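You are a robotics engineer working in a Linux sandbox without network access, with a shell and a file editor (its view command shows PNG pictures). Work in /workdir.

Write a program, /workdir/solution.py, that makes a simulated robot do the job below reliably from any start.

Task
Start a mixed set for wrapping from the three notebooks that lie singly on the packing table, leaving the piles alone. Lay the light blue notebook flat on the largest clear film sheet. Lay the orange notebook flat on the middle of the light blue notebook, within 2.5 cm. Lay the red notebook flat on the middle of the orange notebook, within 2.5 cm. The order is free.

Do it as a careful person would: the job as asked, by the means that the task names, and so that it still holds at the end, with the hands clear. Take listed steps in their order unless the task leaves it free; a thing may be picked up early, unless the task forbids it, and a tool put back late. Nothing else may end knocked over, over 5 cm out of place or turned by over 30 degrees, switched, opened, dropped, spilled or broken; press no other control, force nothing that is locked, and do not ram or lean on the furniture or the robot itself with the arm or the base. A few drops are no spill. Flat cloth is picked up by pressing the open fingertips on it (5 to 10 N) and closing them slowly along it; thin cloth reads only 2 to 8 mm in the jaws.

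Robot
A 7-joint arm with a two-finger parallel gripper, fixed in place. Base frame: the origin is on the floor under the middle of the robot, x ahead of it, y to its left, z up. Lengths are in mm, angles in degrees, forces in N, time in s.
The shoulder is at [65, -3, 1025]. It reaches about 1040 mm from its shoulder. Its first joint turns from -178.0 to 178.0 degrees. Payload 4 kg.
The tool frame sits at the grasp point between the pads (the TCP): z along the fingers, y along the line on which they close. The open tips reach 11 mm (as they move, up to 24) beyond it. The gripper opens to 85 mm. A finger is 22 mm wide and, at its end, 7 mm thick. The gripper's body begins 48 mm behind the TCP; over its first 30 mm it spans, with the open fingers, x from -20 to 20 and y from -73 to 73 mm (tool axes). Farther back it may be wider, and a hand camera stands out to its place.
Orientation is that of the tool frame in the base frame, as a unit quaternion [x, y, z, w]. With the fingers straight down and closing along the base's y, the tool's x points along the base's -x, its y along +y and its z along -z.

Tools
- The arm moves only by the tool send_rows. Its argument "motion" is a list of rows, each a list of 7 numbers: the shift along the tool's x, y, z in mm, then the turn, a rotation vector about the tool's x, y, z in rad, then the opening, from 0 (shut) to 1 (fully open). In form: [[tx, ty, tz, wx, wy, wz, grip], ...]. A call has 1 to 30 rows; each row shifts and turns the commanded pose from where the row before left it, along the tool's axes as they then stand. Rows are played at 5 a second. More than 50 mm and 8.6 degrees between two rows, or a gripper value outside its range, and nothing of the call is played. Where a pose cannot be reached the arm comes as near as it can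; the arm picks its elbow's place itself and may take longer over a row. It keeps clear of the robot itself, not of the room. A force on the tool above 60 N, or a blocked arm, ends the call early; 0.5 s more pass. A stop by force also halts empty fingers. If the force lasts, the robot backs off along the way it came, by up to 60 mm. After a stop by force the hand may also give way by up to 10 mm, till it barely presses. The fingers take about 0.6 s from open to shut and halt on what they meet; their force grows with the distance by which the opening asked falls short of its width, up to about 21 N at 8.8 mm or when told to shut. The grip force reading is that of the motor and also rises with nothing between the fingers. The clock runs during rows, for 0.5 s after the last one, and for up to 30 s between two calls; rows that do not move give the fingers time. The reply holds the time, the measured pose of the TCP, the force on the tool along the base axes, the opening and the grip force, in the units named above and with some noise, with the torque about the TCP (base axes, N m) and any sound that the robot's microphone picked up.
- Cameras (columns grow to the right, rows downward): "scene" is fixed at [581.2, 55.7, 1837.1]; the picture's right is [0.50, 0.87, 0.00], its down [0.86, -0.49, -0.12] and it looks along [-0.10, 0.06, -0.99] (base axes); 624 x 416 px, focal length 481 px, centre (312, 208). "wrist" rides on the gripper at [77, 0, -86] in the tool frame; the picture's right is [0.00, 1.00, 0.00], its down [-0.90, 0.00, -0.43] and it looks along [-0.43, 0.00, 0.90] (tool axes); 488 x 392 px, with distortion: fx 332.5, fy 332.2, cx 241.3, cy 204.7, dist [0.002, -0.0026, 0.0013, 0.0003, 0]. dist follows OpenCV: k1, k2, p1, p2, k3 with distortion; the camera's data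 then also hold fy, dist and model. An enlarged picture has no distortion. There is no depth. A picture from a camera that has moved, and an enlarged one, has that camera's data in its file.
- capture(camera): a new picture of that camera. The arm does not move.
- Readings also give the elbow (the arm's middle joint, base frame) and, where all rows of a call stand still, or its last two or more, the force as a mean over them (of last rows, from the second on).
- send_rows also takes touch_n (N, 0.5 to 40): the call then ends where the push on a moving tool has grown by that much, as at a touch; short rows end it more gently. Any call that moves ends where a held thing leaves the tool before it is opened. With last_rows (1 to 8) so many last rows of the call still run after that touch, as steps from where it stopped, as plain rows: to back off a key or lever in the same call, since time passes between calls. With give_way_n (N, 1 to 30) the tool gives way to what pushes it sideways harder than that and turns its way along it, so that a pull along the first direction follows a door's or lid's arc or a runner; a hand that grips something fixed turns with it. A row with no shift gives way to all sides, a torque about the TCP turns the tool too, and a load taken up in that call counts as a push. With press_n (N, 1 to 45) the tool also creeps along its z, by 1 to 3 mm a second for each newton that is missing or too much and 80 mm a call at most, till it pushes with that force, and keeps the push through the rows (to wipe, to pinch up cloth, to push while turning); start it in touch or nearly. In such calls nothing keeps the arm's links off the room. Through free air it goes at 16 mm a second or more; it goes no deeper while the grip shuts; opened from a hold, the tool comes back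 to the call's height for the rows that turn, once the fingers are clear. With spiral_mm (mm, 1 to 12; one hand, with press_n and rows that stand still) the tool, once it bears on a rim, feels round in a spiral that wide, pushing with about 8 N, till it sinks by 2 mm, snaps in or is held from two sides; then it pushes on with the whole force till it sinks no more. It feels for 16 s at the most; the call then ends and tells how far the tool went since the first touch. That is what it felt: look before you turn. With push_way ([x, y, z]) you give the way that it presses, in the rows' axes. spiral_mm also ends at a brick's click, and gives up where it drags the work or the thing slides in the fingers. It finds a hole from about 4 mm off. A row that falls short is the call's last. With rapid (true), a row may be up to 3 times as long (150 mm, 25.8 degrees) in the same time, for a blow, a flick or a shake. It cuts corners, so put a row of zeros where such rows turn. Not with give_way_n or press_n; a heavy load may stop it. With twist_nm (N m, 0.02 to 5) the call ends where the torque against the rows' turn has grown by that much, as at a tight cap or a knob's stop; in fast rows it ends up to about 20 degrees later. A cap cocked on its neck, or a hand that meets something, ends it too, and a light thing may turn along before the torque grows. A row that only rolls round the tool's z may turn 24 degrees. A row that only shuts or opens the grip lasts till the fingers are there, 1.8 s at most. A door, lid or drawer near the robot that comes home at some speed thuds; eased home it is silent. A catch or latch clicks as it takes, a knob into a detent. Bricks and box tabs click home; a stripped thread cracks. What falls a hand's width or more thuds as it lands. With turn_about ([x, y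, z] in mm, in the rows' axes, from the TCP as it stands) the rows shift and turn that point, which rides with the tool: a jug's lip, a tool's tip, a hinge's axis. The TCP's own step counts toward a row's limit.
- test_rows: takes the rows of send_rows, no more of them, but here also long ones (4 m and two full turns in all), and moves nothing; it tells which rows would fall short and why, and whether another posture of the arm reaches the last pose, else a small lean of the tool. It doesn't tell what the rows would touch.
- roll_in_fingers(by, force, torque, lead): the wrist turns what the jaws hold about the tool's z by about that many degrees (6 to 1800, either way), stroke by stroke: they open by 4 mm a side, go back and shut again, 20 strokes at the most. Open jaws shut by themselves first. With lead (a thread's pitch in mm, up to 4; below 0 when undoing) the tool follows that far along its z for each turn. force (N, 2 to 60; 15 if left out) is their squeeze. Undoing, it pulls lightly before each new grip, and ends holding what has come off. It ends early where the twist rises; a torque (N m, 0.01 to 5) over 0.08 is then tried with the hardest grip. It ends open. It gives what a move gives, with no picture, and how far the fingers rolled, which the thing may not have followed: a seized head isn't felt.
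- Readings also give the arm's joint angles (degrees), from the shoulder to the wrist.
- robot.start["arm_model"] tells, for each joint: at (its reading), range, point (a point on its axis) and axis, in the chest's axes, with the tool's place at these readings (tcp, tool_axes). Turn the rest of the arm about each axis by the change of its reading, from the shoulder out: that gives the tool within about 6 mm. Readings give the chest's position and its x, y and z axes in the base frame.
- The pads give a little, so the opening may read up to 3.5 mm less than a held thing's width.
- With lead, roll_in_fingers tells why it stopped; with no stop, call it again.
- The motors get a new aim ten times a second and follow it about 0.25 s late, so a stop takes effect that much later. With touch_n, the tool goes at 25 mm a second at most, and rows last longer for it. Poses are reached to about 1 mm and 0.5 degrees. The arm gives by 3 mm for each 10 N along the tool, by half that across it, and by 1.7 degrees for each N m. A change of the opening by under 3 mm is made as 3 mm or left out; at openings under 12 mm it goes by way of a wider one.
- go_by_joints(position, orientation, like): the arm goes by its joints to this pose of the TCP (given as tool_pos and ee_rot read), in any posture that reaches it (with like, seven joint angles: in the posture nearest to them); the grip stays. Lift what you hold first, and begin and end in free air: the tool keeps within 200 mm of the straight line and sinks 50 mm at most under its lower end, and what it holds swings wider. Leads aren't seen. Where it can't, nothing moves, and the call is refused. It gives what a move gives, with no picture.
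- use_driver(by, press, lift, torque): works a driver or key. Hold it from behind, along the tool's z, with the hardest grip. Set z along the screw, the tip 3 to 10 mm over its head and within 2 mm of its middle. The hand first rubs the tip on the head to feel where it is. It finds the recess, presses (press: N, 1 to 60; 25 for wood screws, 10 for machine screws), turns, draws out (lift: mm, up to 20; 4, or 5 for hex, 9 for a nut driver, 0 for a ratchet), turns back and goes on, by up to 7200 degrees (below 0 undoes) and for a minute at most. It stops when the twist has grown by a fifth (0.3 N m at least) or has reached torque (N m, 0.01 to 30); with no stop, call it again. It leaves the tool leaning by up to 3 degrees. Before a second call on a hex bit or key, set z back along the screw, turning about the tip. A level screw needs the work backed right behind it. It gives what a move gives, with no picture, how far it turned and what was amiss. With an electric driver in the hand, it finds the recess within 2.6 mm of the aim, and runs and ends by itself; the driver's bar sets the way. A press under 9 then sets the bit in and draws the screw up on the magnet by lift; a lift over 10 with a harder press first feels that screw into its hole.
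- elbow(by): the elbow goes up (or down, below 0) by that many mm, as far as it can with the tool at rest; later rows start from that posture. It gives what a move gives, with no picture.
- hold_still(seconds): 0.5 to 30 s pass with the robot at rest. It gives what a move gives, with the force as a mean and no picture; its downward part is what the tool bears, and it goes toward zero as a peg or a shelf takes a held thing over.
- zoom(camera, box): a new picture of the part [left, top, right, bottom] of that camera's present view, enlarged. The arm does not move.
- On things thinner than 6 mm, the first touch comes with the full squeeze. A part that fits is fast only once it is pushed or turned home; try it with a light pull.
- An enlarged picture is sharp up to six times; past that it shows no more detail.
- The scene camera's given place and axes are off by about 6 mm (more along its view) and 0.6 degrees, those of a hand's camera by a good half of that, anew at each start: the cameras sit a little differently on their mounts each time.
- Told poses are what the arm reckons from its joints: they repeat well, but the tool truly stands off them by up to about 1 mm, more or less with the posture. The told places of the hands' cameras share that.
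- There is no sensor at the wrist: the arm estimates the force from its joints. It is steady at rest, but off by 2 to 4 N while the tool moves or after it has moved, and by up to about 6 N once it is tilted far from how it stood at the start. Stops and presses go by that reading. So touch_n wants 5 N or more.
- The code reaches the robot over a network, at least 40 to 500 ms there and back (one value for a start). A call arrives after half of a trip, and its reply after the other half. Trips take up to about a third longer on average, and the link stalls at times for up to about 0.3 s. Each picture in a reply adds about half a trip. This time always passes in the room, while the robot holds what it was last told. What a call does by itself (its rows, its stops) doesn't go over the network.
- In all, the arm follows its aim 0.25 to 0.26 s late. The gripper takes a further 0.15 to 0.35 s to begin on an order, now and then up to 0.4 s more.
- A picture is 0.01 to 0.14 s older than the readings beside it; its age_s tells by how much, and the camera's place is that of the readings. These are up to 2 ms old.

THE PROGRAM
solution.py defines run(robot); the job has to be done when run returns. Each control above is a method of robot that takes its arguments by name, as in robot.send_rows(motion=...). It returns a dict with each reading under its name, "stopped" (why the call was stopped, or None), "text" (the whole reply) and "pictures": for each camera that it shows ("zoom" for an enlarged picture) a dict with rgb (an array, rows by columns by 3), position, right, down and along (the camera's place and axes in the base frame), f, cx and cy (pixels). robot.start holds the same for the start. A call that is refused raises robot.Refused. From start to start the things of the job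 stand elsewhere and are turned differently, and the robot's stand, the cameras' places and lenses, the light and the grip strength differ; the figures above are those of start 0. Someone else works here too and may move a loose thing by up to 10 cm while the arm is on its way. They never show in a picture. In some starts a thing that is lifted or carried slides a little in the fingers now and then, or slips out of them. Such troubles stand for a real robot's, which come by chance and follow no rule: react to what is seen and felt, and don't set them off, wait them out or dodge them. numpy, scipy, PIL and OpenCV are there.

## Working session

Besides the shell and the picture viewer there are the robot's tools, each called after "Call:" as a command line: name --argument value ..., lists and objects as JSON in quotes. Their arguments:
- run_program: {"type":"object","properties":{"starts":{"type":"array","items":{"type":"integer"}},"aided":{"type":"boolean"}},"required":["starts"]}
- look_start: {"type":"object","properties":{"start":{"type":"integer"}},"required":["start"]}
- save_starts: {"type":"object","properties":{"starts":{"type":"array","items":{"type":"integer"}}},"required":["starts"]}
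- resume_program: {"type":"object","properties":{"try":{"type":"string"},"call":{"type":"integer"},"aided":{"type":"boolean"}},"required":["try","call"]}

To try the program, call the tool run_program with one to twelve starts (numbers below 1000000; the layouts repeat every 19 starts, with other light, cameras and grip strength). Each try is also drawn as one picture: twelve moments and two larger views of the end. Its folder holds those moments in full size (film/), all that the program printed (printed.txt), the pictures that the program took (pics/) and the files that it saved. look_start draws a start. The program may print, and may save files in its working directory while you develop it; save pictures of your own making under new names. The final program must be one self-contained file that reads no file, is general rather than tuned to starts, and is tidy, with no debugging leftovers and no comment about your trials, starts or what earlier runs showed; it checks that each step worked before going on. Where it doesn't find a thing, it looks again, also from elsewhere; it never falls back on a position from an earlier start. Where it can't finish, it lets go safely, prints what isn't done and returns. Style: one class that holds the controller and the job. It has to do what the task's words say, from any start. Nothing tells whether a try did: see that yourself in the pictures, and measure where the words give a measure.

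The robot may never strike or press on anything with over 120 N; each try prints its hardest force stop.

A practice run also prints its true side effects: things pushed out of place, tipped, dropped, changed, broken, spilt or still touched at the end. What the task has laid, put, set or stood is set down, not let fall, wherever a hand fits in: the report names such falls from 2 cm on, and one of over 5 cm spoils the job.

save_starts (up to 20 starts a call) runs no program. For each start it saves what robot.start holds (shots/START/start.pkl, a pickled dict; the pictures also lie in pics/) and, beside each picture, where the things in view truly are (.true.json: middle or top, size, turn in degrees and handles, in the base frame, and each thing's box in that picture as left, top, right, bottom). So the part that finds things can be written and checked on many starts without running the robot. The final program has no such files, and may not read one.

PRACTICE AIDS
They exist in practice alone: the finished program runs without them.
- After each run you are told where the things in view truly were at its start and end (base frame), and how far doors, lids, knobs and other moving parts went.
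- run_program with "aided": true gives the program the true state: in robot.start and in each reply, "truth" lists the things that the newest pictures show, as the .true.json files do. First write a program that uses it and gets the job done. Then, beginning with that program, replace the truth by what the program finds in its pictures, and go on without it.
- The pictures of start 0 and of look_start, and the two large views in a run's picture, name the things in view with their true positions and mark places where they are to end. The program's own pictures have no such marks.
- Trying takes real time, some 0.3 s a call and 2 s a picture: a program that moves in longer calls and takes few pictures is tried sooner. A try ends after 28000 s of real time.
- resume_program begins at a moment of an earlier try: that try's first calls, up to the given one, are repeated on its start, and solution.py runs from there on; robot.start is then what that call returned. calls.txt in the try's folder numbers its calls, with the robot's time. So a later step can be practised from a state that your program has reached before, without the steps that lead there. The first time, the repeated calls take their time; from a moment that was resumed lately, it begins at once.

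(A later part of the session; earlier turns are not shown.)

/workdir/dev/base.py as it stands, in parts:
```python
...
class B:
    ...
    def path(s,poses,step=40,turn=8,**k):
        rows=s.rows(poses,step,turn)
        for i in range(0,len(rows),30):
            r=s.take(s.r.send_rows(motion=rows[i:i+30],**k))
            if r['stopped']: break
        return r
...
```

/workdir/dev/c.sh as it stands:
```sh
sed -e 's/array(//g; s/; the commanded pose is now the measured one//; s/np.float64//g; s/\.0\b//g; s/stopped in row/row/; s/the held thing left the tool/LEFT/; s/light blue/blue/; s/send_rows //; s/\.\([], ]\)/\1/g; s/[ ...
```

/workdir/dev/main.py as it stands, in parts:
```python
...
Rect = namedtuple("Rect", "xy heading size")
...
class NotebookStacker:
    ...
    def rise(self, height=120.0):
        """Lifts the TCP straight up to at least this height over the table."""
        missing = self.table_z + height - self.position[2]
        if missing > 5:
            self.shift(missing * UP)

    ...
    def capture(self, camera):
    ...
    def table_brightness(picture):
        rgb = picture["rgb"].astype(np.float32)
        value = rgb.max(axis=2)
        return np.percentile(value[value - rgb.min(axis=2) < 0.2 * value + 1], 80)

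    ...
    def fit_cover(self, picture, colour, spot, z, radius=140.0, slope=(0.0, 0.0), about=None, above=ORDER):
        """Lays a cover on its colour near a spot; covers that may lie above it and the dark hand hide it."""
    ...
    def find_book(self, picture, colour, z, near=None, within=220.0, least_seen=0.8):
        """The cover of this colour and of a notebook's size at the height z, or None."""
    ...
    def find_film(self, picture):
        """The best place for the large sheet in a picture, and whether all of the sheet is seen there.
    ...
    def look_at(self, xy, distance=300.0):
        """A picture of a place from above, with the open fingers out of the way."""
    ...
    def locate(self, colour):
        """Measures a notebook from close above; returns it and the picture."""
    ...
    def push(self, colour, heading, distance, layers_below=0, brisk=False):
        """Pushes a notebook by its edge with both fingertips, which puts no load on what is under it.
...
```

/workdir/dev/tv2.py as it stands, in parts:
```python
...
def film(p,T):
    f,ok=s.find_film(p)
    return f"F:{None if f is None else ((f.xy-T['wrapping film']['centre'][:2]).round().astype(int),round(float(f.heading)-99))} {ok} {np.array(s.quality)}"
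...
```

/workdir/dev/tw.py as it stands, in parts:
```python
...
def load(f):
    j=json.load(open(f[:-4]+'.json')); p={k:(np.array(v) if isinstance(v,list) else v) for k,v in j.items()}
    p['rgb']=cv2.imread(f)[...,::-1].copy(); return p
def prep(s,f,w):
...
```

Call:
run_program --starts '[101,103,104,105,106,107,108,111]' --aided true

```text
start 101: the program ran to its end; ended at 186 s after 117 calls; force stops 0; side effects: none; picture: runs/027_start101/film.png
truly, at the start (base frame, mm): light blue notebook middle [461.0, 360.0, 763.0], turned 20.0 degrees; wrapping film middle [625.0, -158.0, 760.0], its own corners [[422.0, 22.0, 760.0], [487.0, -392.0, 760.0], [828.0, -338.0, 760.0], [763.0, 76.0, 760.0]], 100% lying open; orange notebook middle [685.0, 273.0, 764.0], turned -90.0 degrees; red notebook middle [655.0, 607.0, 764.0], turned -90.0 degrees; cover of the light blue notebook middle [465.0, 361.0, 767.0], turned to -0.0 degrees (shut 0.0, open 170.0)
truly, at the end (base frame, mm): light blue notebook middle [622.0, -152.0, 764.0], turned 9.0 degrees; wrapping film middle [625.0, -158.0, 760.0], its own corners [[422.0, 22.0, 760.0], [488.0, -392.0, 760.0], [828.0, -338.0, 760.0], [762.0, 77.0, 760.0]], 100% lying open; orange notebook middle [627.0, -144.0, 771.0], turned -171.0 degrees; red notebook middle [626.0, -139.0, 778.0], turned -172.0 degrees
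truly, parts that move: cover of the light blue notebook turns from 0 (shut) to 170 (open) degrees: -0 at the start, -0 to -0 on the way, -0 at the end; tape roll turns from 0 (shut) to 360 (open) degrees: -0 at the start, -0 to -0 on the way, -0 at the end
The notebooks are stacked on the film.

start 103: the program ran to its end; ended at 195 s after 118 calls; force stops 0; side effects: none; picture: runs/027_start103/film.png
truly, at the start (base frame, mm): light blue notebook middle [578.0, 197.0, 763.0], turned -113.0 degrees; wrapping film middle [675.0, -158.0, 760.0], its own corners [[472.0, 22.0, 760.0], [537.0, -393.0, 760.0], [878.0, -339.0, 760.0], [813.0, 76.0, 760.0]], 100% lying open; orange notebook middle [690.0, 349.0, 764.0], turned -90.0 degrees; red notebook middle [740.0, 470.0, 764.0], turned -90.0 degrees; cover of the light blue notebook middle [577.0, 194.0, 767.0], turned to -0.0 degrees (shut 0.0, open 170.0); strip of tape middle [687.0, -483.0, 854.0], turned -82.0 degrees
truly, at the end (base frame, mm): light blue notebook middle [681.0, -163.0, 764.0], turned -170.0 degrees; wrapping film middle [675.0, -158.0, 760.0], its own corners [[472.0, 22.0, 760.0], [538.0, -393.0, 760.0], [878.0, -339.0, 760.0], [812.0, 76.0, 760.0]], 100% lying open; orange notebook middle [675.0, -160.0, 771.0], turned -170.0 degrees; red notebook middle [676.0, -158.0, 778.0], turned -170.0 degrees
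truly, parts that move: cover of the light blue notebook turns from 0 (shut) to 170 (open) degrees: -0 at the start, -0 to -0 on the way, -0 at the end; tape roll turns from 0 (shut) to 360 (open) degrees: -0 at the start, -0 to -0 on the way, -0 at the end
The notebooks are stacked on the film.

start 104: the program ran to its end; ended at 222 s after 118 calls; force stops 0; side effects: none; picture: runs/027_start104/film.png
truly, at the start (base frame, mm): light blue notebook middle [665.0, 62.0, 763.0], turned -113.0 degrees; wrapping film middle [725.0, -258.0, 760.0], its own corners [[522.0, -78.0, 760.0], [587.0, -493.0, 760.0], [928.0, -439.0, 760.0], [863.0, -24.0, 760.0]], 100% lying open; orange notebook middle [726.0, 214.0, 764.0], turned -90.0 degrees; red notebook middle [842.0, 328.0, 764.0], turned -90.0 degrees
truly, at the end (base frame, mm): light blue notebook middle [730.0, -262.0, 764.0], turned -170.0 degrees; wrapping film middle [725.0, -258.0, 760.0], its own corners [[522.0, -78.0, 760.0], [587.0, -492.0, 760.0], [928.0, -438.0, 760.0], [862.0, -24.0, 760.0]], 100% lying open; orange notebook middle [728.0, -256.0, 771.0], turned -171.0 degrees; red notebook middle [728.0, -253.0, 778.0], turned -170.0 degrees
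truly, parts that move: cover of the light blue notebook turns from 0 (shut) to 170 (open) degrees: -0 at the start, -0 to -0 on the way, -0 at the end; tape roll turns from 0 (shut) to 360 (open) degrees: -0 at the start, -0 to -0 on the way, -0 at the end
The notebooks are stacked on the film.

start 105: the program ran to its end; ended at 218 s after 130 calls; force stops 0; side effects: none; picture: runs/027_start105/film.png
truly, at the start (base frame, mm): light blue notebook middle [704.0, 119.0, 763.0], turned -147.0 degrees; wrapping film middle [675.0, -208.0, 760.0], its own corners [[472.0, -28.0, 760.0], [537.0, -443.0, 760.0], [878.0, -389.0, 760.0], [813.0, 26.0, 760.0]], 100% lying open; orange notebook middle [556.0, 411.0, 764.0], turned -90.0 degrees; red notebook middle [500.0, 586.0, 764.0], turned -90.0 degrees
truly, at the end (base frame, mm): light blue notebook middle [683.0, -215.0, 764.0], turned -171.0 degrees; wrapping film middle [675.0, -208.0, 760.0], its own corners [[472.0, -28.0, 760.0], [537.0, -442.0, 760.0], [878.0, -389.0, 760.0], [813.0, 26.0, 760.0]], 100% lying open; orange notebook middle [682.0, -209.0, 771.0], turned -171.0 degrees; red notebook middle [682.0, -206.0, 778.0], turned -171.0 degrees
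truly, parts that move: cover of the light blue notebook turns from 0 (shut) to 170 (open) degrees: -0 at the start, -0 to -0 on the way, -0 at the end; tape roll turns from 0 (shut) to 360 (open) degrees: -0 at the start, -0 to -0 on the way, -0 at the end
The notebooks are stacked on the film.

start 106: the program ran to its end; ended at 473 s after 379 calls; force stops 0; side effects: wrap film was pushed out of place; picture: runs/027_start106/film.png
truly, at the start (base frame, mm): light blue notebook middle [485.0, 42.0, 763.0], turned 146.0 degrees; wrapping film middle [625.0, -258.0, 760.0], its own corners [[422.0, -78.0, 760.0], [487.0, -492.0, 760.0], [828.0, -439.0, 760.0], [763.0, -24.0, 760.0]], 100% lying open; orange notebook middle [641.0, 416.0, 764.0], turned -90.0 degrees; red notebook middle [604.0, 526.0, 764.0], turned -90.0 degrees; cover of the light blue notebook middle [482.0, 44.0, 767.0], turned to -0.0 degrees (shut 0.0, open 170.0)
truly, at the end (base frame, mm): light blue notebook middle [623.0, -260.0, 764.0], turned 3.0 degrees; wrapping film middle [623.0, -357.0, 767.0], its own corners [[420.0, -193.0, 760.0], [496.0, -573.0, 760.0], [826.0, -503.0, 760.0], [760.0, -140.0, 760.0]], 91% lying open; orange notebook middle [641.0, 416.0, 764.0], turned -90.0 degrees; red notebook middle [604.0, 526.0, 764.0], turned -90.0 degrees
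truly, parts that move: cover of the light blue notebook turns from 0 (shut) to 170 (open) degrees: -0 at the start, -0 to -0 on the way, -0 at the end; tape roll turns from 0 (shut) to 360 (open) degrees: -0 at the start, -0 to -0 on the way, -0 at the end
setback: the grip missed the notebook
setback: the notebook left the fingers
setback: the large film sheet was not found
setback: the large film sheet was not found
setback: the large film sheet was not found
setback: the large film sheet was not found
setback: the large film sheet was not found
setback: the large film sheet was not found
setback: the large film sheet was not found
setback: the large film sheet was not found
setback: the large film sheet was not found
setback: the large film sheet was not found
Not laid in place: light blue, orange, red

start 107: the program ran to its end; ended at 212 s after 130 calls; force stops 0; side effects: none; picture: runs/027_start107/film.png
truly, at the start (base frame, mm): light blue notebook middle [661.0, 229.0, 763.0], turned 149.0 degrees; wrapping film middle [625.0, -208.0, 760.0], its own corners [[422.0, -28.0, 760.0], [487.0, -442.0, 760.0], [828.0, -389.0, 760.0], [763.0, 26.0, 760.0]], 100% lying open; orange notebook middle [472.0, 500.0, 764.0], turned -90.0 degrees; red notebook middle [568.0, 649.0, 764.0], turned -90.0 degrees; cover of the light blue notebook middle [658.0, 231.0, 767.0], turned to -0.0 degrees (shut 0.0, open 170.0)
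truly, at the end (base frame, mm): light blue notebook middle [620.0, -205.0, 764.0], turned 10.0 degrees; wrapping film middle [625.0, -208.0, 760.0], its own corners [[422.0, -27.0, 760.0], [487.0, -442.0, 760.0], [828.0, -388.0, 760.0], [763.0, 26.0, 760.0]], 100% lying open; orange notebook middle [632.0, -198.0, 771.0], turned -171.0 degrees; red notebook middle [631.0, -193.0, 778.0], turned -171.0 degrees
truly, parts that move: cover of the light blue notebook turns from 0 (shut) to 170 (open) degrees: -0 at the start, -0 to -0 on the way, -0 at the end; tape roll turns from 0 (shut) to 360 (open) degrees: -0 at the start, -0 to -0 on the way, -0 at the end
The notebooks are stacked on the film.

start 108: the program ran to its end; ended at 621 s after 362 calls; force stops 0; side effects: none; picture: runs/027_start108/film.png
truly, at the start (base frame, mm): light blue notebook middle [753.0, 124.0, 763.0], turned 35.0 degrees; wrapping film middle [675.0, -208.0, 760.0], its own corners [[472.0, -28.0, 760.0], [537.0, -443.0, 760.0], [878.0, -389.0, 760.0], [813.0, 26.0, 760.0]], 100% lying open; orange notebook middle [537.0, 312.0, 764.0], turned -90.0 degrees; red notebook middle [759.0, 344.0, 764.0], turned -90.0 degrees; cover of the light blue notebook middle [756.0, 127.0, 767.0], turned to -0.0 degrees (shut 0.0, open 170.0); strip of tape middle [687.0, -533.0, 854.0], turned -82.0 degrees
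truly, at the end (base frame, mm): light blue notebook middle [670.0, -211.0, 764.0], turned 8.0 degrees; wrapping film middle [675.0, -214.0, 760.0], its own corners [[472.0, -34.0, 760.0], [538.0, -449.0, 760.0], [878.0, -394.0, 760.0], [812.0, 20.0, 760.0]], 100% lying open; orange notebook middle [681.0, -215.0, 771.0], turned -172.0 degrees; red notebook middle [679.0, -218.0, 778.0], turned -172.0 degrees; cover of the light blue notebook middle [674.0, -211.0, 767.0], turned to -0.0 degrees (shut 0.0, open 170.0); tape roll middle [823.0, -515.0, 846.0], turned to -0.0 degrees (shut 0.0, open 360.0); tape dispenser middle [774.0, -521.0, 828.0], turned -82.0 degrees; wrapped pack of notebooks middle [1006.0, -413.0, 941.0], turned -84.0 degrees; wrapped pack of notebooks middle [1011.0, -413.0, 869.0], turned -82.0 degrees
truly, parts that move: cover of the light blue notebook turns from 0 (shut) to 170 (open) degrees: -0 at the start, -0 to -0 on the way, -0 at the end; tape roll turns from 0 (shut) to 360 (open) degrees: -0 at the start, -0 to -0 on the way, -0 at the end
setback: the orange notebook was not found
setback: the orange notebook was not found
setback: the orange notebook was not found
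setback: the red notebook was not found
setback: the red notebook was not found
setback: the red notebook was not found
setback: the red notebook was not found
setback: the red notebook was not found
setback: the red notebook was not found
setback: the red notebook was not found
setback: the red notebook was not found
setback: the red notebook was not found
setback: the red notebook was not found
Not laid in place: red

start 111: the program ran to its end; ended at 235 s after 141 calls; force stops 0; side effects: none; picture: runs/027_start111/film.png
truly, at the start (base frame, mm): light blue notebook middle [723.0, 37.0, 763.0], turned 41.0 degrees; wrapping film middle [725.0, -208.0, 760.0], its own corners [[522.0, -28.0, 760.0], [587.0, -443.0, 760.0], [928.0, -389.0, 760.0], [863.0, 26.0, 760.0]], 100% lying open; orange notebook middle [802.0, 329.0, 764.0], turned -90.0 degrees; red notebook middle [769.0, 497.0, 764.0], turned -90.0 degrees
truly, at the end (base frame, mm): light blue notebook middle [720.0, -212.0, 764.0], turned 9.0 degrees; wrapping film middle [725.0, -206.0, 760.0], its own corners [[522.0, -26.0, 760.0], [588.0, -441.0, 760.0], [929.0, -387.0, 760.0], [863.0, 28.0, 760.0]], 100% lying open; orange notebook middle [726.0, -205.0, 771.0], turned -171.0 degrees; red notebook middle [727.0, -208.0, 778.0], turned -171.0 degrees
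truly, parts that move: cover of the light blue notebook turns from 0 (shut) to 170 (open) degrees: -0 at the start, -0 to -0 on the way, -0 at the end; tape roll turns from 0 (shut) to 360 (open) degrees: -0 at the start, -0 to -0 on the way, -0 at the end
setback: the orange notebook was no longer under the fingers
The notebooks are stacked on the film.
```

```bash
cd /workdir; sh dev/c.sh runs/027_start106/log.txt | head -40; echo; sh dev/c.sh runs/027_start108/log.txt | head -70
```

```text
8 locate_edge 0 383
13 locate_film 623 -262 98.5 625 -258 760
18 locate orange 639 413 0 641 416 764 -90 0
20 locate red 601 521 0 604 526 764 -90 0
24 locate blue 480 43 56 485 42 763 146 0
30 touch_down 759.5 lean 0 w 46
39 drag blue 480 43 56 445 221 28 410 400 0 46 759.5
42 locate blue 410 391 2 413 390 763 91 0
55 take FAILED Setbackthe grip missed the notebook
63 locate blue 471 413 1 473 411 763 91 0
69 touch_down 759.7 lean 0 w 46
73 drag blue 471 413 1 440 406 0 410 400 0 46 759.6
77 locate blue 413 400 0 416 400 763 90 0
86 take 0 35 7.2 100.3 83.2 9.9 100.6 81.3 79.9 -92.1
88 STOP row 14: LEFT 589.6 -34.9 826.5 0 0.3 2.7 -2.8
96 locate blue 626 -138 94 625 -138 764 3 0
98 locate_film 623 -262 98.5 625 -260 760
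104 touch_down 760 lean 0 w 46
109 drag blue 626 -138 94 623 -262 94 46 759.7
113 locate blue 624 -259 94 623 -260 764 3 0
147 locate_film FAILED Setbackthe large film sheet was not found
149 locate blue 624 -259 94 623 -260 764 3 0
184 locate_film FAILED Setbackthe large film sheet was not found
186 locate blue 624 -259 94 623 -260 764 3 0
221 locate_film FAILED Setbackthe large film sheet was not found
223 locate blue 624 -259 94 623 -260 764 3 0
254 locate_film FAILED Setbackthe large film sheet was not found
256 locate blue 624 -259 94 623 -260 764 3 0
291 locate_film FAILED Setbackthe large film sheet was not found
293 locate blue 625 -260 94 623 -260 764 3 0
327 locate_film FAILED Setbackthe large film sheet was not found
329 locate blue 625 -259 94 623 -260 764 3 0
362 locate_film FAILED Setbackthe large film sheet was not found
364 locate blue 624 -259 94 623 -260 764 3 0
399 locate_film FAILED Setbackthe large film sheet was not found
402 locate blue 625 -259 94 623 -260 764 3 0
436 locate_film FAILED Setbackthe large film sheet was not found
439 locate blue 624 -259 94 623 -260 764 3 0
473 locate_film FAILED Setbackthe large film sheet was not found

9 locate_edge 0 429
14 locate_film 670 -204 98.5 675 -208 760
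18 locate orange 535 309 0 537 312 764 -90 0
21 locate red 756 341 0 759 344 764 -90 0
27 locate blue 754 126 124 753 124 763 35 0
35 touch_down 759.1 lean 0 w 42
43 drag orange 535 309 0 542 424 0 549 540 0 42 759.1
46 locate orange 549 537 0 552 542 764 -90 0
50 locate blue 754 127 124 753 124 763 35 0
56 touch_down 759.3 lean 10 w 42
66 drag blue 754 127 124 579 240 152 456 400 180 42 759.2
69 locate blue 456 399 -1 460 397 763 90 0
79 take -1 35 7.2 102 85 20.7 99.4 79.4 69.1 -89.7
87 in hand -2 0 66 expected z 62 yaw 0 7.2
95 lay 670 -198 -82 29.6 67.4 23.4 76.5 44.9 59.5 -40.5
99 locate blue 671 -206 98 669 -208 764 9 0
102 locate_film 670 -210 99.5 675 -214 760
108 locate orange 545 537 0 552 542 764 -90 0
114 touch_down 759.2 lean 14 w 42
120 drag orange 545 537 0 501 509 0 456 480 0 42 759.2
155 locate FAILED Setbackthe orange notebook was not found
194 locate FAILED Setbackthe orange notebook was not found
234 locate FAILED Setbackthe orange notebook was not found
240 locate orange 464 484 -1 467 488 764 -91 0
250 take -1 31 7.2 91.8 84.1 8.1 83.1 86.4 82.7 -76.7
256 sight_landing 671 -206 31 -> 676 -205 31 669 -208 764 9 0
259 in hand 3 0 74 expected z 67 yaw -1 7.2
267 lay 675 -199 -82 22.3 65.9 10.1 74.2 56 67.6 -44.9
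271 locate orange 676 -215 98 681 -215 771 -172 0
271 locate_covered blue 676 -215 98 670 -211 764 8 0
274 locate_film 670 -210 99.5 675 -214 760
279 locate red 756 341 0 759 344 764 -90 0
286 touch_down 759.2 lean 23 w 42
294 drag red 756 341 0 606 401 0 456 460 0 42 759.2
300 locate red 526 433 0 529 437 764 -90 0
308 touch_down 758.9 lean 5 w 50
313 push red 180 70
316 locate red 455 434 0 456 438 764 -90 0
326 take -0 36 7.2 92.8 82.9 8.3 93.7 87.3 81.7 -86.1
331 sight_landing 676 -215 36 -> 677 -216 36 681 -215 771 -172 0
334 in hand 2 1 63 expected z 62 yaw 0 7.2
342 lay 676 -210 -82 22.4 65.1 12.3 74.9 54.6 65.7 -43.3
374 locate FAILED Setbackthe red notebook was not found
401 locate FAILED Setbackthe red notebook was not found
426 locate FAILED Setbackthe red notebook was not found
455 locate FAILED Setbackthe red notebook was not found
482 locate FAILED Setbackthe red notebook was not found
509 locate FAILED Setbackthe red notebook was not found
538 locate FAILED Setbackthe red notebook was not found
566 locate FAILED Setbackthe red notebook was not found
593 locate FAILED Setbackthe red notebook was not found
621 locate FAILED Setbackthe red notebook was not found
```

View /workdir/runs/027_start106/film.png

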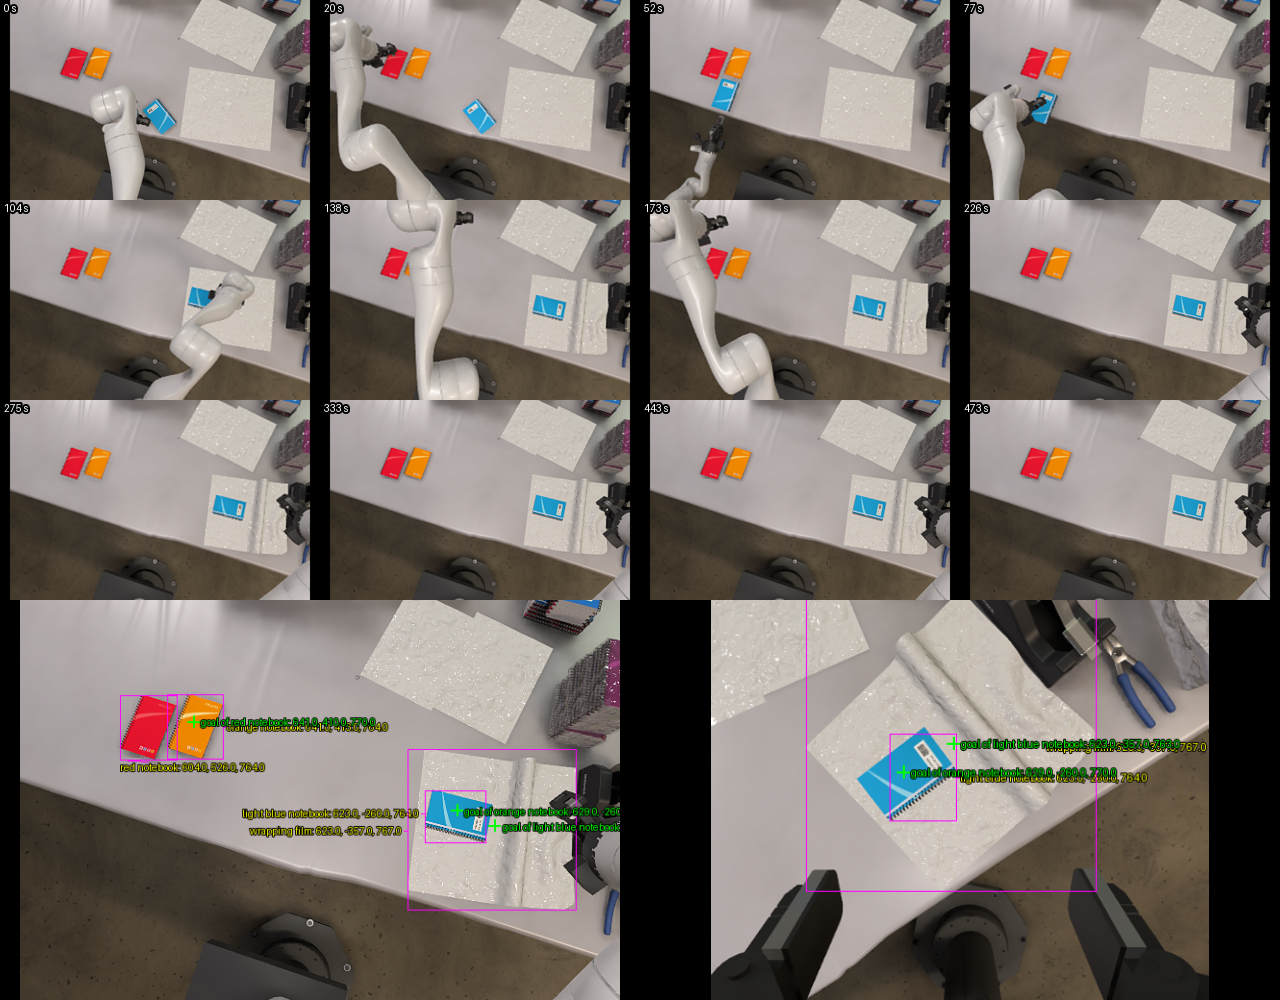

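View /workdir/runs/027_start108/film.png

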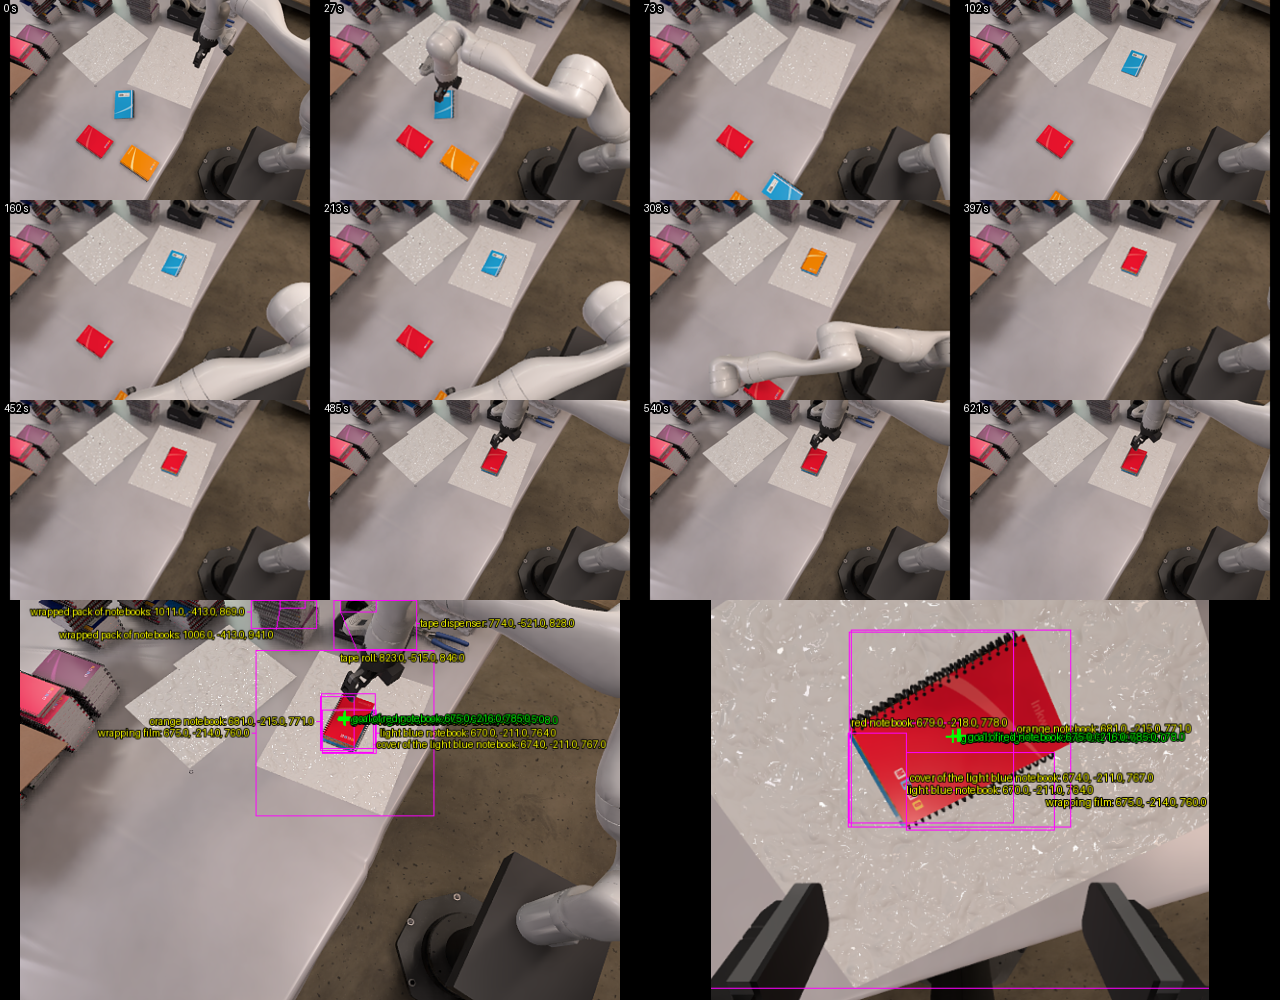

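```bash
cd /workdir && cat dev/tw.py; ls runs/027_start108/pics | wc -l; ls runs/027_start108/pics | head -30; grep -n capture runs/027_start108/calls.txt | cut -c1-80 | head -100 | tr '\n' ';'
```

```text
import json,glob,sys,numpy as np,cv2,os
sys.path.insert(0,'dev'); from main import *
np.set_printoptions(precision=2,suppress=True,linewidth=200)
class R: start={'tool_pos':[0,0,0],'ee_rot':[0,1,0,0]}
def load(f):
    j=json.load(open(f[:-4]+'.json')); p={k:(np.array(v) if isinstance(v,list) else v) for k,v in j.items()}
    p['rgb']=cv2.imread(f)[...,::-1].copy(); return p
def prep(s,f,w):
    p=load(f)
    if 'wrist' in f:
        C=np.column_stack([p['right'],p['down'],p['along']]); Ct=np.array([[0,1,0],[-.903,0,-.43],[-.43,0,.903]]).T
        s.axes=C@Ct.T; s.position=p['position']-s.axes@s.HAND_CAMERA
    s.reply={'width':w}
    class Q:
        def capture(_,camera): return {'pictures':{camera:p}}
    s.robot=Q(); return s.capture('wrist' if 'wrist' in f else 'scene')
if __name__=='__main__':
  s=NotebookStacker(R)
  import re
  for d in sys.argv[1:]:
    ev=[]; last={}
    for l in open(d+'/log.txt'):
        m=re.match(r"\[(\d+)\] locate \('([a-z ]+)', array\(\[ *(-?\d+)\., +(-?\d+)\.\]\), (-?\d+)",l)
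        if m: last=(m[2],np.array([float(m[3]),float(m[4])]),float(m[5]))
        m=re.match(r"\[(\d+)\] touch_down \((?:np.float64\()?([\d.]+)\)?, 'lean', (-?\d+), 'w', (\d+)",l)
        if m and int(m[4]) not in(50,70): ev.append((last,float(m[2]),int(m[4])))
    pics=[]
    for f in sorted(glob.glob(d+'/pics/*_wrist.png')):
        p=load(f)
        if p['position'][2]<925 and abs(p['right'][2])<.3: pics.append(f)
    print(d,len(ev),len(pics))
    for ((c,xy,h),z,w),f in zip(ev,pics):
        b,*q=s.fit_cover(prep(s,f,w),c,xy,z+7.2,about=h)
        print(f[-13:-10],c,(b.xy-xy).round(),s.wrap(b.heading-h,180),np.array(q))
318
000_scene.json
000_scene.png
000_wrist.json
000_wrist.png
004_wrist.json
004_wrist.png
005_scene.json
005_scene.png
007_wrist.json
007_wrist.png
008_scene.json
008_scene.png
010_wrist.json
010_wrist.png
013_wrist.json
013_wrist.png
014_scene.json
014_scene.png
016_wrist.json
016_wrist.png
019_wrist.json
019_wrist.png
024_wrist.json
024_wrist.png
032_wrist.json
032_wrist.png
034_scene.json
034_scene.png
036_wrist.json
036_wrist.png
3:3 9.5 s capture;4:4 9.9 s capture;6:6 14.4 s capture;7:7 14.9 s capture;9:9 18.7 s capture;11:11 21.2 s capture;12:12 21.7 s capture;14:14 24.3 s capture;16:16 27.5 s capture;20:20 35.0 s capture;27:27 46.0 s capture;28:28 46.6 s capture;30:30 50.0 s capture;34:34 56.6 s capture;41:41 68.9 s capture;49:49 86.9 s capture;56:56 99.3 s capture;58:58 101.9 s capture;59:59 102.5 s capture;61:61 108.1 s capture;65:65 114.8 s capture;71:71 122.9 s capture;72:72 123.4 s capture;74:74 127.1 s capture;76:76 130.9 s capture;78:78 133.9 s capture;80:80 136.9 s capture;82:82 141.3 s capture;84:84 145.6 s capture;86:86 148.3 s capture;88:88 152.2 s capture;90:90 154.9 s capture;92:92 160.6 s capture;93:93 161.1 s capture;95:95 164.9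 s capture;97:97 168.7 s capture;99:99 171.7 s capture;101:101 173.9 s capture;103:103 178.3 s capture;105:105 183.0 s capture;107:107 186.4 s capture;109:109 190.4 s capture;111:111 193.8 s capture;113:113 199.6 s capture;114:114 200.1 s capture;116:116 203.8 s capture;118:118 207.7 s capture;120:120 210.7 s capture;122:122 212.9 s capture;124:124 218.2 s capture;126:126 223.0 s capture;128:128 226.4 s capture;130:130 230.9 s capture;132:132 234.5 s capture;134:134 240.2 s capture;141:141 256.5 s capture;143:143 259.0 s capture;150:150 271.7 s capture;152:152 274.6 s capture;153:153 275.1 s capture;155:155 279.2 s capture;159:159 286.1 s capture;166:166 298.0 s capture;168:168 300.4 s capture;178:178 316.4 s capture;185:185 331.3 s capture;187:187 333.9 s capture;194:194 346.6 s capture;195:195 347.1 s capture;197:197 350.6 s capture;199:199 353.9 s capture;201:201 358.8 s capture;203:203 363.6 s capture;205:205 367.6 s capture;207:207 371.1 s capture;209:209 374.3 s capture;211:211 375.9 s capture;212:212 376.4 s capture;214:214 379.8 s capture;216:216 382.4 s capture;218:218 386.6 s capture;220:220 391.4 s capture;222:222 394.8 s capture;224:224 397.7 s capture;226:226 400.9 s capture;228:228 402.3 s capture;229:229 402.8 s capture;231:231 406.3 s capture;233:233 409.0 s capture;235:235 413.9 s capture;237:237 418.0 s capture;239:239 421.2 s capture;241:241 423.9 s capture;243:243 426.5 s capture;245:245 428.7 s capture;246:246 429.2 s capture;248:248 432.7 s capture;250:250 435.2 s capture;252:252 440.3 s capture;254:254 445.1 s capture;
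```

```bash
cd /workdir && cat > dev/t108.py <<'E'
import sys; sys.path.insert(0,'dev')
from tw import *
s=NotebookStacker(R); s.table_z=759.2
fs=sorted(glob.glob('runs/027_start108/pics/*_wrist.png'))
out=[]
for f in fs:
    p=load(f)
    for c,xy,z in(('orange',np.array([456,480.]),766.4),('red',np.array([676,-215.]),781)):
        if abs(p['right'][2])<.3 and p['position'][2]>1000:
            hit=p['position']+ (p['position'][2]-760)/-p['along'][2]*p['along']
            if np.linalg.norm(hit[:2]-xy)<110 and p['position'][2]<1100 and (c=='orange' or int(f[-13:-10])>215):
                pic=prep(s,f,85); b=s.find_book(pic,c,z,xy,300.,least_seen=.3)
                q=s.fit_cover(pic,c,xy,z)
                print(f[-13:-10],c,b is not None,np.array(q[1:]),s.table_brightness(pic)); out.append(f)
E
python dev/t108.py | head -24
```

```text
032 orange False [0.86 0.   0.13] 171.0
076 orange True [0.86 0.   0.1 ] 183.0
089 orange False [1.   0.   0.37] 171.0
095 orange False [1.   0.   0.36] 172.0
099 orange False [1.   0.   0.37] 175.0
106 orange False [1.   0.   0.35] 184.0
114 orange False [1.   0.   0.37] 169.0
119 orange False [1.   0.   0.36] 166.0
124 orange False [1.   0.   0.37] 187.0
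131 orange False [1.   0.   0.37] 172.0
138 orange False [1.   0.   0.37] 177.0
143 orange False [1.   0.   0.37] 175.0
148 orange False [1.   0.   0.37] 170.0
155 orange False [1.   0.   0.37] 173.0
162 orange True [1.   0.   0.36] 180.0
197 orange False [0.05 0.   0.01] 182.0
199 orange False [0.05 0.   0.01] 178.0
210 orange False [0.05 0.   0.01] 188.0
227 red True [1.   0.   0.35] 214.0
243 red True [1.   0.   0.34] 200.0
245 red False [1.   0.   0.35] 201.0
261 red False [1.   0.   0.34] 205.0
263 red False [1.   0.   0.35] 214.0
279 red False [1.   0.   0.34] 201.0
```

```bash
cd /workdir && sed -n 44,66p runs/027_start106/calls.txt | cut -c1-140; cat dev/tweak2.py; grep -h "^\[.*\] drag\|^\[.*\] push" runs/02[3-7]*/log.txt | wc -l
cat > dev/spill.py <<'E'
import sys; sys.path.insert(0,'dev')
from tw import *
import re
s=NotebookStacker(R); s.table_z=760
for d in sorted(glob.glob('runs/02[67]_*')):
    v=[]
    for f in sorted(glob.glob(d+'/pics/*_wrist.png'))[:14]:
        p=load(f)
        if abs(p['right'][2])<.3 and 1000<p['position'][2]<1100:
            pic=prep(s,f,85); hit=(p['position']+ (p['position'][2]-760)/-p['along'][2]*p['along'])[:2]
            for c in s.ORDER:
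                q=s.fit_cover(pic,c,hit,767.2,radius=180.)
                if q[1]>.93: v.append(round(float(q[3]),2))
    print(d[5:],v)
E
python dev/spill.py
```

```text
44 71.8 s send_rows
45 72.9 s send_rows
46 74.6 s send_rows
47 77.3 s send_rows
48 77.4 s capture
49 80.5 s send_rows
50 81.9 s send_rows
51 84.5 s send_rows
52 86.1 s send_rows
53 87.7 s send_rows
54 91.0 s send_rows
55 92.0 s send_rows
56 94.7 s send_rows
57 94.7 s capture
58 95.9 s send_rows
59 95.9 s capture
60 98.2 s send_rows
61 98.3 s capture
62 101.0 s send_rows
63 102.2 s send_rows
64 104.2 s send_rows
65 104.3 s capture
66 105.5 s send_rows

def TWEAK(s):
    f=s.carry_and_lay; drops=DROPS
    def g(c):
        if not drops.get(c): return f(c)
        on,off,h=drops[c].pop(0); book=s.books[c]; hd,r=s.take(book)
        xy=(s.film if on=='film' else s.books[on]).xy+off
        s.move((s.position+8*UP,s.axes),s.held_pose(book.xy+15*s.unit(hd),hd,18,20,r),step=20.,turn=5.)
        s.move(s.held_pose(xy,h,18,20,r)); s.holding=False; s.opening=30.
        s.play(s.rows_through([(s.position-50*s.axes[:,2],s.axes)],25.),parting=True)
        s.books[c]=book._replace(xy=xy); raise Setback('forced drop')
    s.carry_and_lay=g
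215
026_start76 [0.16, 0.23, 0.15, 0.19, 0.11, 0.2, 0.15]
026_start77 [0.15, 0.13, 0.13, 0.13, 0.12, 0.11, 0.07]
026_start78 [0.0, 0.0, 0.0, 0.01, 0.0, 0.02, 0.03, 0.0]
026_start79 [0.12, 0.1, 0.04, 0.04, 0.05, 0.05, 0.02, 0.08]
026_start80 [0.0, 0.0, 0.0, 0.0, 0.0, 0.0, 0.0, 0.01, 0.01]
026_start81 [0.16, 0.25, 0.17, 0.11, 0.13, 0.12, 0.12, 0.13, 0.05]
026_start83 [0.01, 0.02, 0.01, 0.0, 0.03, 0.0, 0.01, 0.0]
026_start90 [0.18, 0.17, 0.16, 0.14, 0.23, 0.13, 0.19, 0.22]
026_start91 [0.08, 0.05, 0.05, 0.03, 0.04, 0.01, 0.05, 0.07]
026_start92 [0.01, 0.01, 0.0, 0.0, 0.01, 0.0, 0.0, 0.0]
026_start93 [0.09, 0.13, 0.14, 0.14, 0.11, 0.14, 0.1, 0.11, 0.06]
026_start94 [0.11, 0.11, 0.08, 0.1, 0.11, 0.05, 0.11]
027_start101 [0.06, 0.06, 0.09, 0.09, 0.03, 0.08, 0.08]
027_start103 [0.07, 0.08, 0.07, 0.06, 0.04, 0.04, 0.06, 0.11]
027_start104 [0.21, 0.1, 0.12, 0.13, 0.09, 0.1, 0.06, 0.08, 0.13]
027_start105 [0.09, 0.14, 0.1, 0.1, 0.11, 0.13, 0.08]
027_start106 [0.0, 0.02, 0.01, 0.01, 0.0, 0.02, 0.01, 0.0, 0.0, 0.0]
027_start107 [0.04, 0.03, 0.02, 0.02, 0.02, 0.02, 0.02, 0.01]
027_start108 [0.32, 0.3, 0.22, 0.32, 0.21, 0.22, 0.19]
027_start111 [0.09, 0.15, 0.06, 0.06, 0.08, 0.05, 0.16]
```

```bash
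cd /workdir && cat > dev/exp1.py <<'E'

def run(robot):
    s=NotebookStacker(robot); s.in_posture=True; s.edge_offset=383.; s.table_z=759.7
    s.film=Rect(np.array([623.,-262]),98.5,s.FILM); c='light blue'
    s.books[c]=Rect(np.array([626.,-138]),94.,s.COVER)
    def show(tag):
        s.rise(); s.locate(c); s.look_at(s.film.xy,590.)
        T={t['name']:t for t in robot.capture(camera='wrist')['truth']}
        print(tag,T['light blue notebook']['centre'],T['light blue notebook']['yaw'],'film',T['wrapping film']['centre'],T['wrapping film']['yaw'])
    show('start')
    for d,dist,brisk in ((180,60,False),(180,60,False),(90,50,False),(270,50,False),(0,120,False),(180,120,True),(0,120,True)):
        h=s.books[c].heading; h=h if h<180 and h>0 else h+180
        try: s.push(c,h+d,dist,0,brisk)
        except Setback as e: print(e)
        show((d,dist,brisk))
E
cat dev/main.py dev/exp1.py > solution.py
```

```text
(no output)
```

Call:
resume_program --try "027_start106" --call 59 --aided true

```text
start 106: the program crashed; ended at 99 s after 5 calls; force stops 0; side effects: none; picture: runs/028_start106/film.png
truly, at the start (base frame, mm): light blue notebook middle [485.0, 42.0, 763.0], turned 146.0 degrees; wrapping film middle [625.0, -258.0, 760.0], its own corners [[422.0, -78.0, 760.0], [487.0, -492.0, 760.0], [828.0, -439.0, 760.0], [763.0, -24.0, 760.0]], 100% lying open; orange notebook middle [641.0, 416.0, 764.0], turned -90.0 degrees; red notebook middle [604.0, 526.0, 764.0], turned -90.0 degrees; cover of the light blue notebook middle [482.0, 44.0, 767.0], turned to -0.0 degrees (shut 0.0, open 170.0)
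truly, at the end (base frame, mm): light blue notebook middle [625.0, -138.0, 764.0], turned 3.0 degrees; wrapping film middle [625.0, -260.0, 760.0], its own corners [[423.0, -79.0, 760.0], [487.0, -494.0, 760.0], [828.0, -442.0, 760.0], [764.0, -26.0, 760.0]], 100% lying open; orange notebook middle [641.0, 416.0, 764.0], turned -90.0 degrees; red notebook middle [604.0, 526.0, 764.0], turned -90.0 degrees
truly, parts that move: cover of the light blue notebook turns from 0 (shut) to 170 (open) degrees: -0 at the start, -0 to -0 on the way, -0 at the end
Traceback (most recent call last):
  File "solution.py", line 946, in run
    show('start')
    ~~~~^^^^^^^^^
  File "solution.py", line 945, in show
    print(tag,T['light blue notebook']['centre'],T['light blue notebook']['yaw'],'film',T['wrapping film']['centre'],T['wrapping film']['yaw'])
                                                                                                                     ~~~~~~~~~~~~~~~~~~^^^^^^^
KeyError: 'yaw'
```

```bash
cd /workdir && sed -i "s/,T\['wrapping film'\]\['yaw'\])/)/" dev/exp1.py && cat dev/main.py dev/exp1.py > solution.py
```

```text
(no output)
```

Call:
resume_program --try "027_start106" --call 59 --aided true

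```text
start 106: the program ran to its end; ended at 211 s after 96 calls; force stops 0; side effects: none; picture: runs/029_start106/film.png
truly, at the start (base frame, mm): light blue notebook middle [485.0, 42.0, 763.0], turned 146.0 degrees; wrapping film middle [625.0, -258.0, 760.0], its own corners [[422.0, -78.0, 760.0], [487.0, -492.0, 760.0], [828.0, -439.0, 760.0], [763.0, -24.0, 760.0]], 100% lying open; orange notebook middle [641.0, 416.0, 764.0], turned -90.0 degrees; red notebook middle [604.0, 526.0, 764.0], turned -90.0 degrees; cover of the light blue notebook middle [482.0, 44.0, 767.0], turned to -0.0 degrees (shut 0.0, open 170.0)
truly, at the end (base frame, mm): light blue notebook middle [624.0, -133.0, 764.0], turned 5.0 degrees; wrapping film middle [626.0, -260.0, 760.0], its own corners [[423.0, -79.0, 760.0], [488.0, -494.0, 760.0], [829.0, -440.0, 760.0], [764.0, -26.0, 760.0]], 100% lying open; orange notebook middle [641.0, 416.0, 764.0], turned -90.0 degrees; red notebook middle [604.0, 526.0, 764.0], turned -90.0 degrees
truly, parts that move: cover of the light blue notebook turns from 0 (shut) to 170 (open) degrees: -0 at the start, -0 to -0 on the way, -0 at the end; tape roll turns from 0 (shut) to 360 (open) degrees: -0 at the start, -0 to -0 on the way, -0 at the end
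start [625.0, -138.0, 764.0] 3.0 film [625.0, -260.0, 760.0]
(180, 60, False) [629.0, -198.0, 764.0] 3.0 film [625.0, -260.0, 760.0]
(180, 60, False) [633.0, -258.0, 764.0] 4.0 film [625.0, -261.0, 760.0]
(90, 50, False) [582.0, -260.0, 764.0] 4.0 film [625.0, -261.0, 760.0]
(270, 50, False) [634.0, -256.0, 764.0] 4.0 film [626.0, -261.0, 760.0]
(0, 120, False) [624.0, -134.0, 764.0] 5.0 film [626.0, -260.0, 760.0]
(180, 120, True) [634.0, -260.0, 764.0] 5.0 film [626.0, -260.0, 760.0]
(0, 120, True) [624.0, -133.0, 764.0] 5.0 film [626.0, -260.0, 760.0]
```

```bash
cd /workdir
cat > dev/marg.py <<'E'
import sys; sys.path.insert(0,'dev')
from tw import *
from multiprocessing import Pool
def one(d):
    s=NotebookStacker(R); s.table_z=760; v=[]; fr=s.fit_rectangle; last=[]
    def g(*a,**k):
        r=fr(*a,**k); last[:]=[r]; return r
    s.fit_rectangle=g
    fs=[f for f in sorted(glob.glob(d+'/pics/*_wrist.png'))[1:] if load(f)['position'][2]>1270]
    for f in fs[:1]+fs[-1:]:
        s.find_film(prep(s,f,85)); v.append(np.round(last[0][1:],2).tolist())
    return d[5:],v
with Pool(4) as p:
    for r in p.map(one,sorted(glob.glob('runs/02[367]_*'))): print(*r)
E
python dev/marg.py
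```

```text
023_start1 [[0.97, 0.01, 0.02], [0.83, 0.0, 0.01]]
023_start3 [[0.95, 0.01, 0.01], [0.83, 0.01, 0.01]]
023_start43 [[0.96, 0.01, 0.02], [0.83, 0.01, 0.02]]
023_start44 [[0.98, 0.0, 0.01], [0.83, 0.0, 0.01]]
023_start45 [[0.98, 0.0, 0.02], [0.84, 0.0, 0.02]]
023_start46 [[0.97, 0.0, 0.01], [0.84, 0.0, 0.02]]
023_start48 [[0.98, 0.0, 0.09], [0.84, 0.0, 0.07]]
023_start49 [[0.97, 0.01, 0.01], [0.83, 0.0, 0.01]]
023_start50 [[0.97, 0.01, 0.01], [0.83, 0.0, 0.01]]
023_start51 [[0.98, 0.0, 0.02], [0.84, 0.0, 0.03]]
023_start52 [[0.97, 0.0, 0.03], [0.84, 0.0, 0.05]]
023_start55 [[0.98, 0.0, 0.02], [0.98, 0.0, 0.02]]
026_start76 [[0.97, 0.0, 0.03], [0.84, 0.0, 0.05]]
026_start77 [[0.97, 0.0, 0.02], [0.84, 0.0, 0.03]]
026_start78 [[0.93, 0.01, 0.01], [0.83, 0.01, 0.01]]
026_start79 [[0.97, 0.0, 0.03], [0.84, 0.0, 0.03]]
026_start80 [[0.96, 0.01, 0.01], [0.83, 0.01, 0.02]]
026_start81 [[0.98, 0.0, 0.03], [0.84, 0.0, 0.03]]
026_start83 [[0.95, 0.01, 0.0], [0.83, 0.01, 0.02]]
026_start90 [[0.98, 0.0, 0.07], [0.84, 0.0, 0.06]]
026_start91 [[0.98, 0.01, 0.02], [0.84, 0.0, 0.02]]
026_start92 [[0.94, 0.0, 0.01], [0.84, 0.01, 0.01]]
026_start93 [[0.99, 0.0, 0.02], [0.84, 0.0, 0.03]]
026_start94 [[0.98, 0.0, 0.02], [0.84, 0.0, 0.02]]
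027_start101 [[0.98, 0.0, 0.02], [0.84, 0.0, 0.02]]
027_start103 [[0.98, 0.0, 0.01], [0.84, 0.0, 0.02]]
027_start104 [[0.98, 0.0, 0.02], [0.85, 0.0, 0.03]]
027_start105 [[0.99, 0.0, 0.09], [0.85, 0.0, 0.16]]
027_start106 [[0.96, 0.01, 0.01], [0.7, 0.14, 0.02]]
027_start107 [[0.97, 0.01, 0.02], [0.83, 0.01, 0.02]]
027_start108 [[0.99, 0.0, 0.05], [0.7, 0.0, 0.04]]
027_start111 [[0.95, 0.0, 0.03], [0.85, 0.0, 0.03]]
```

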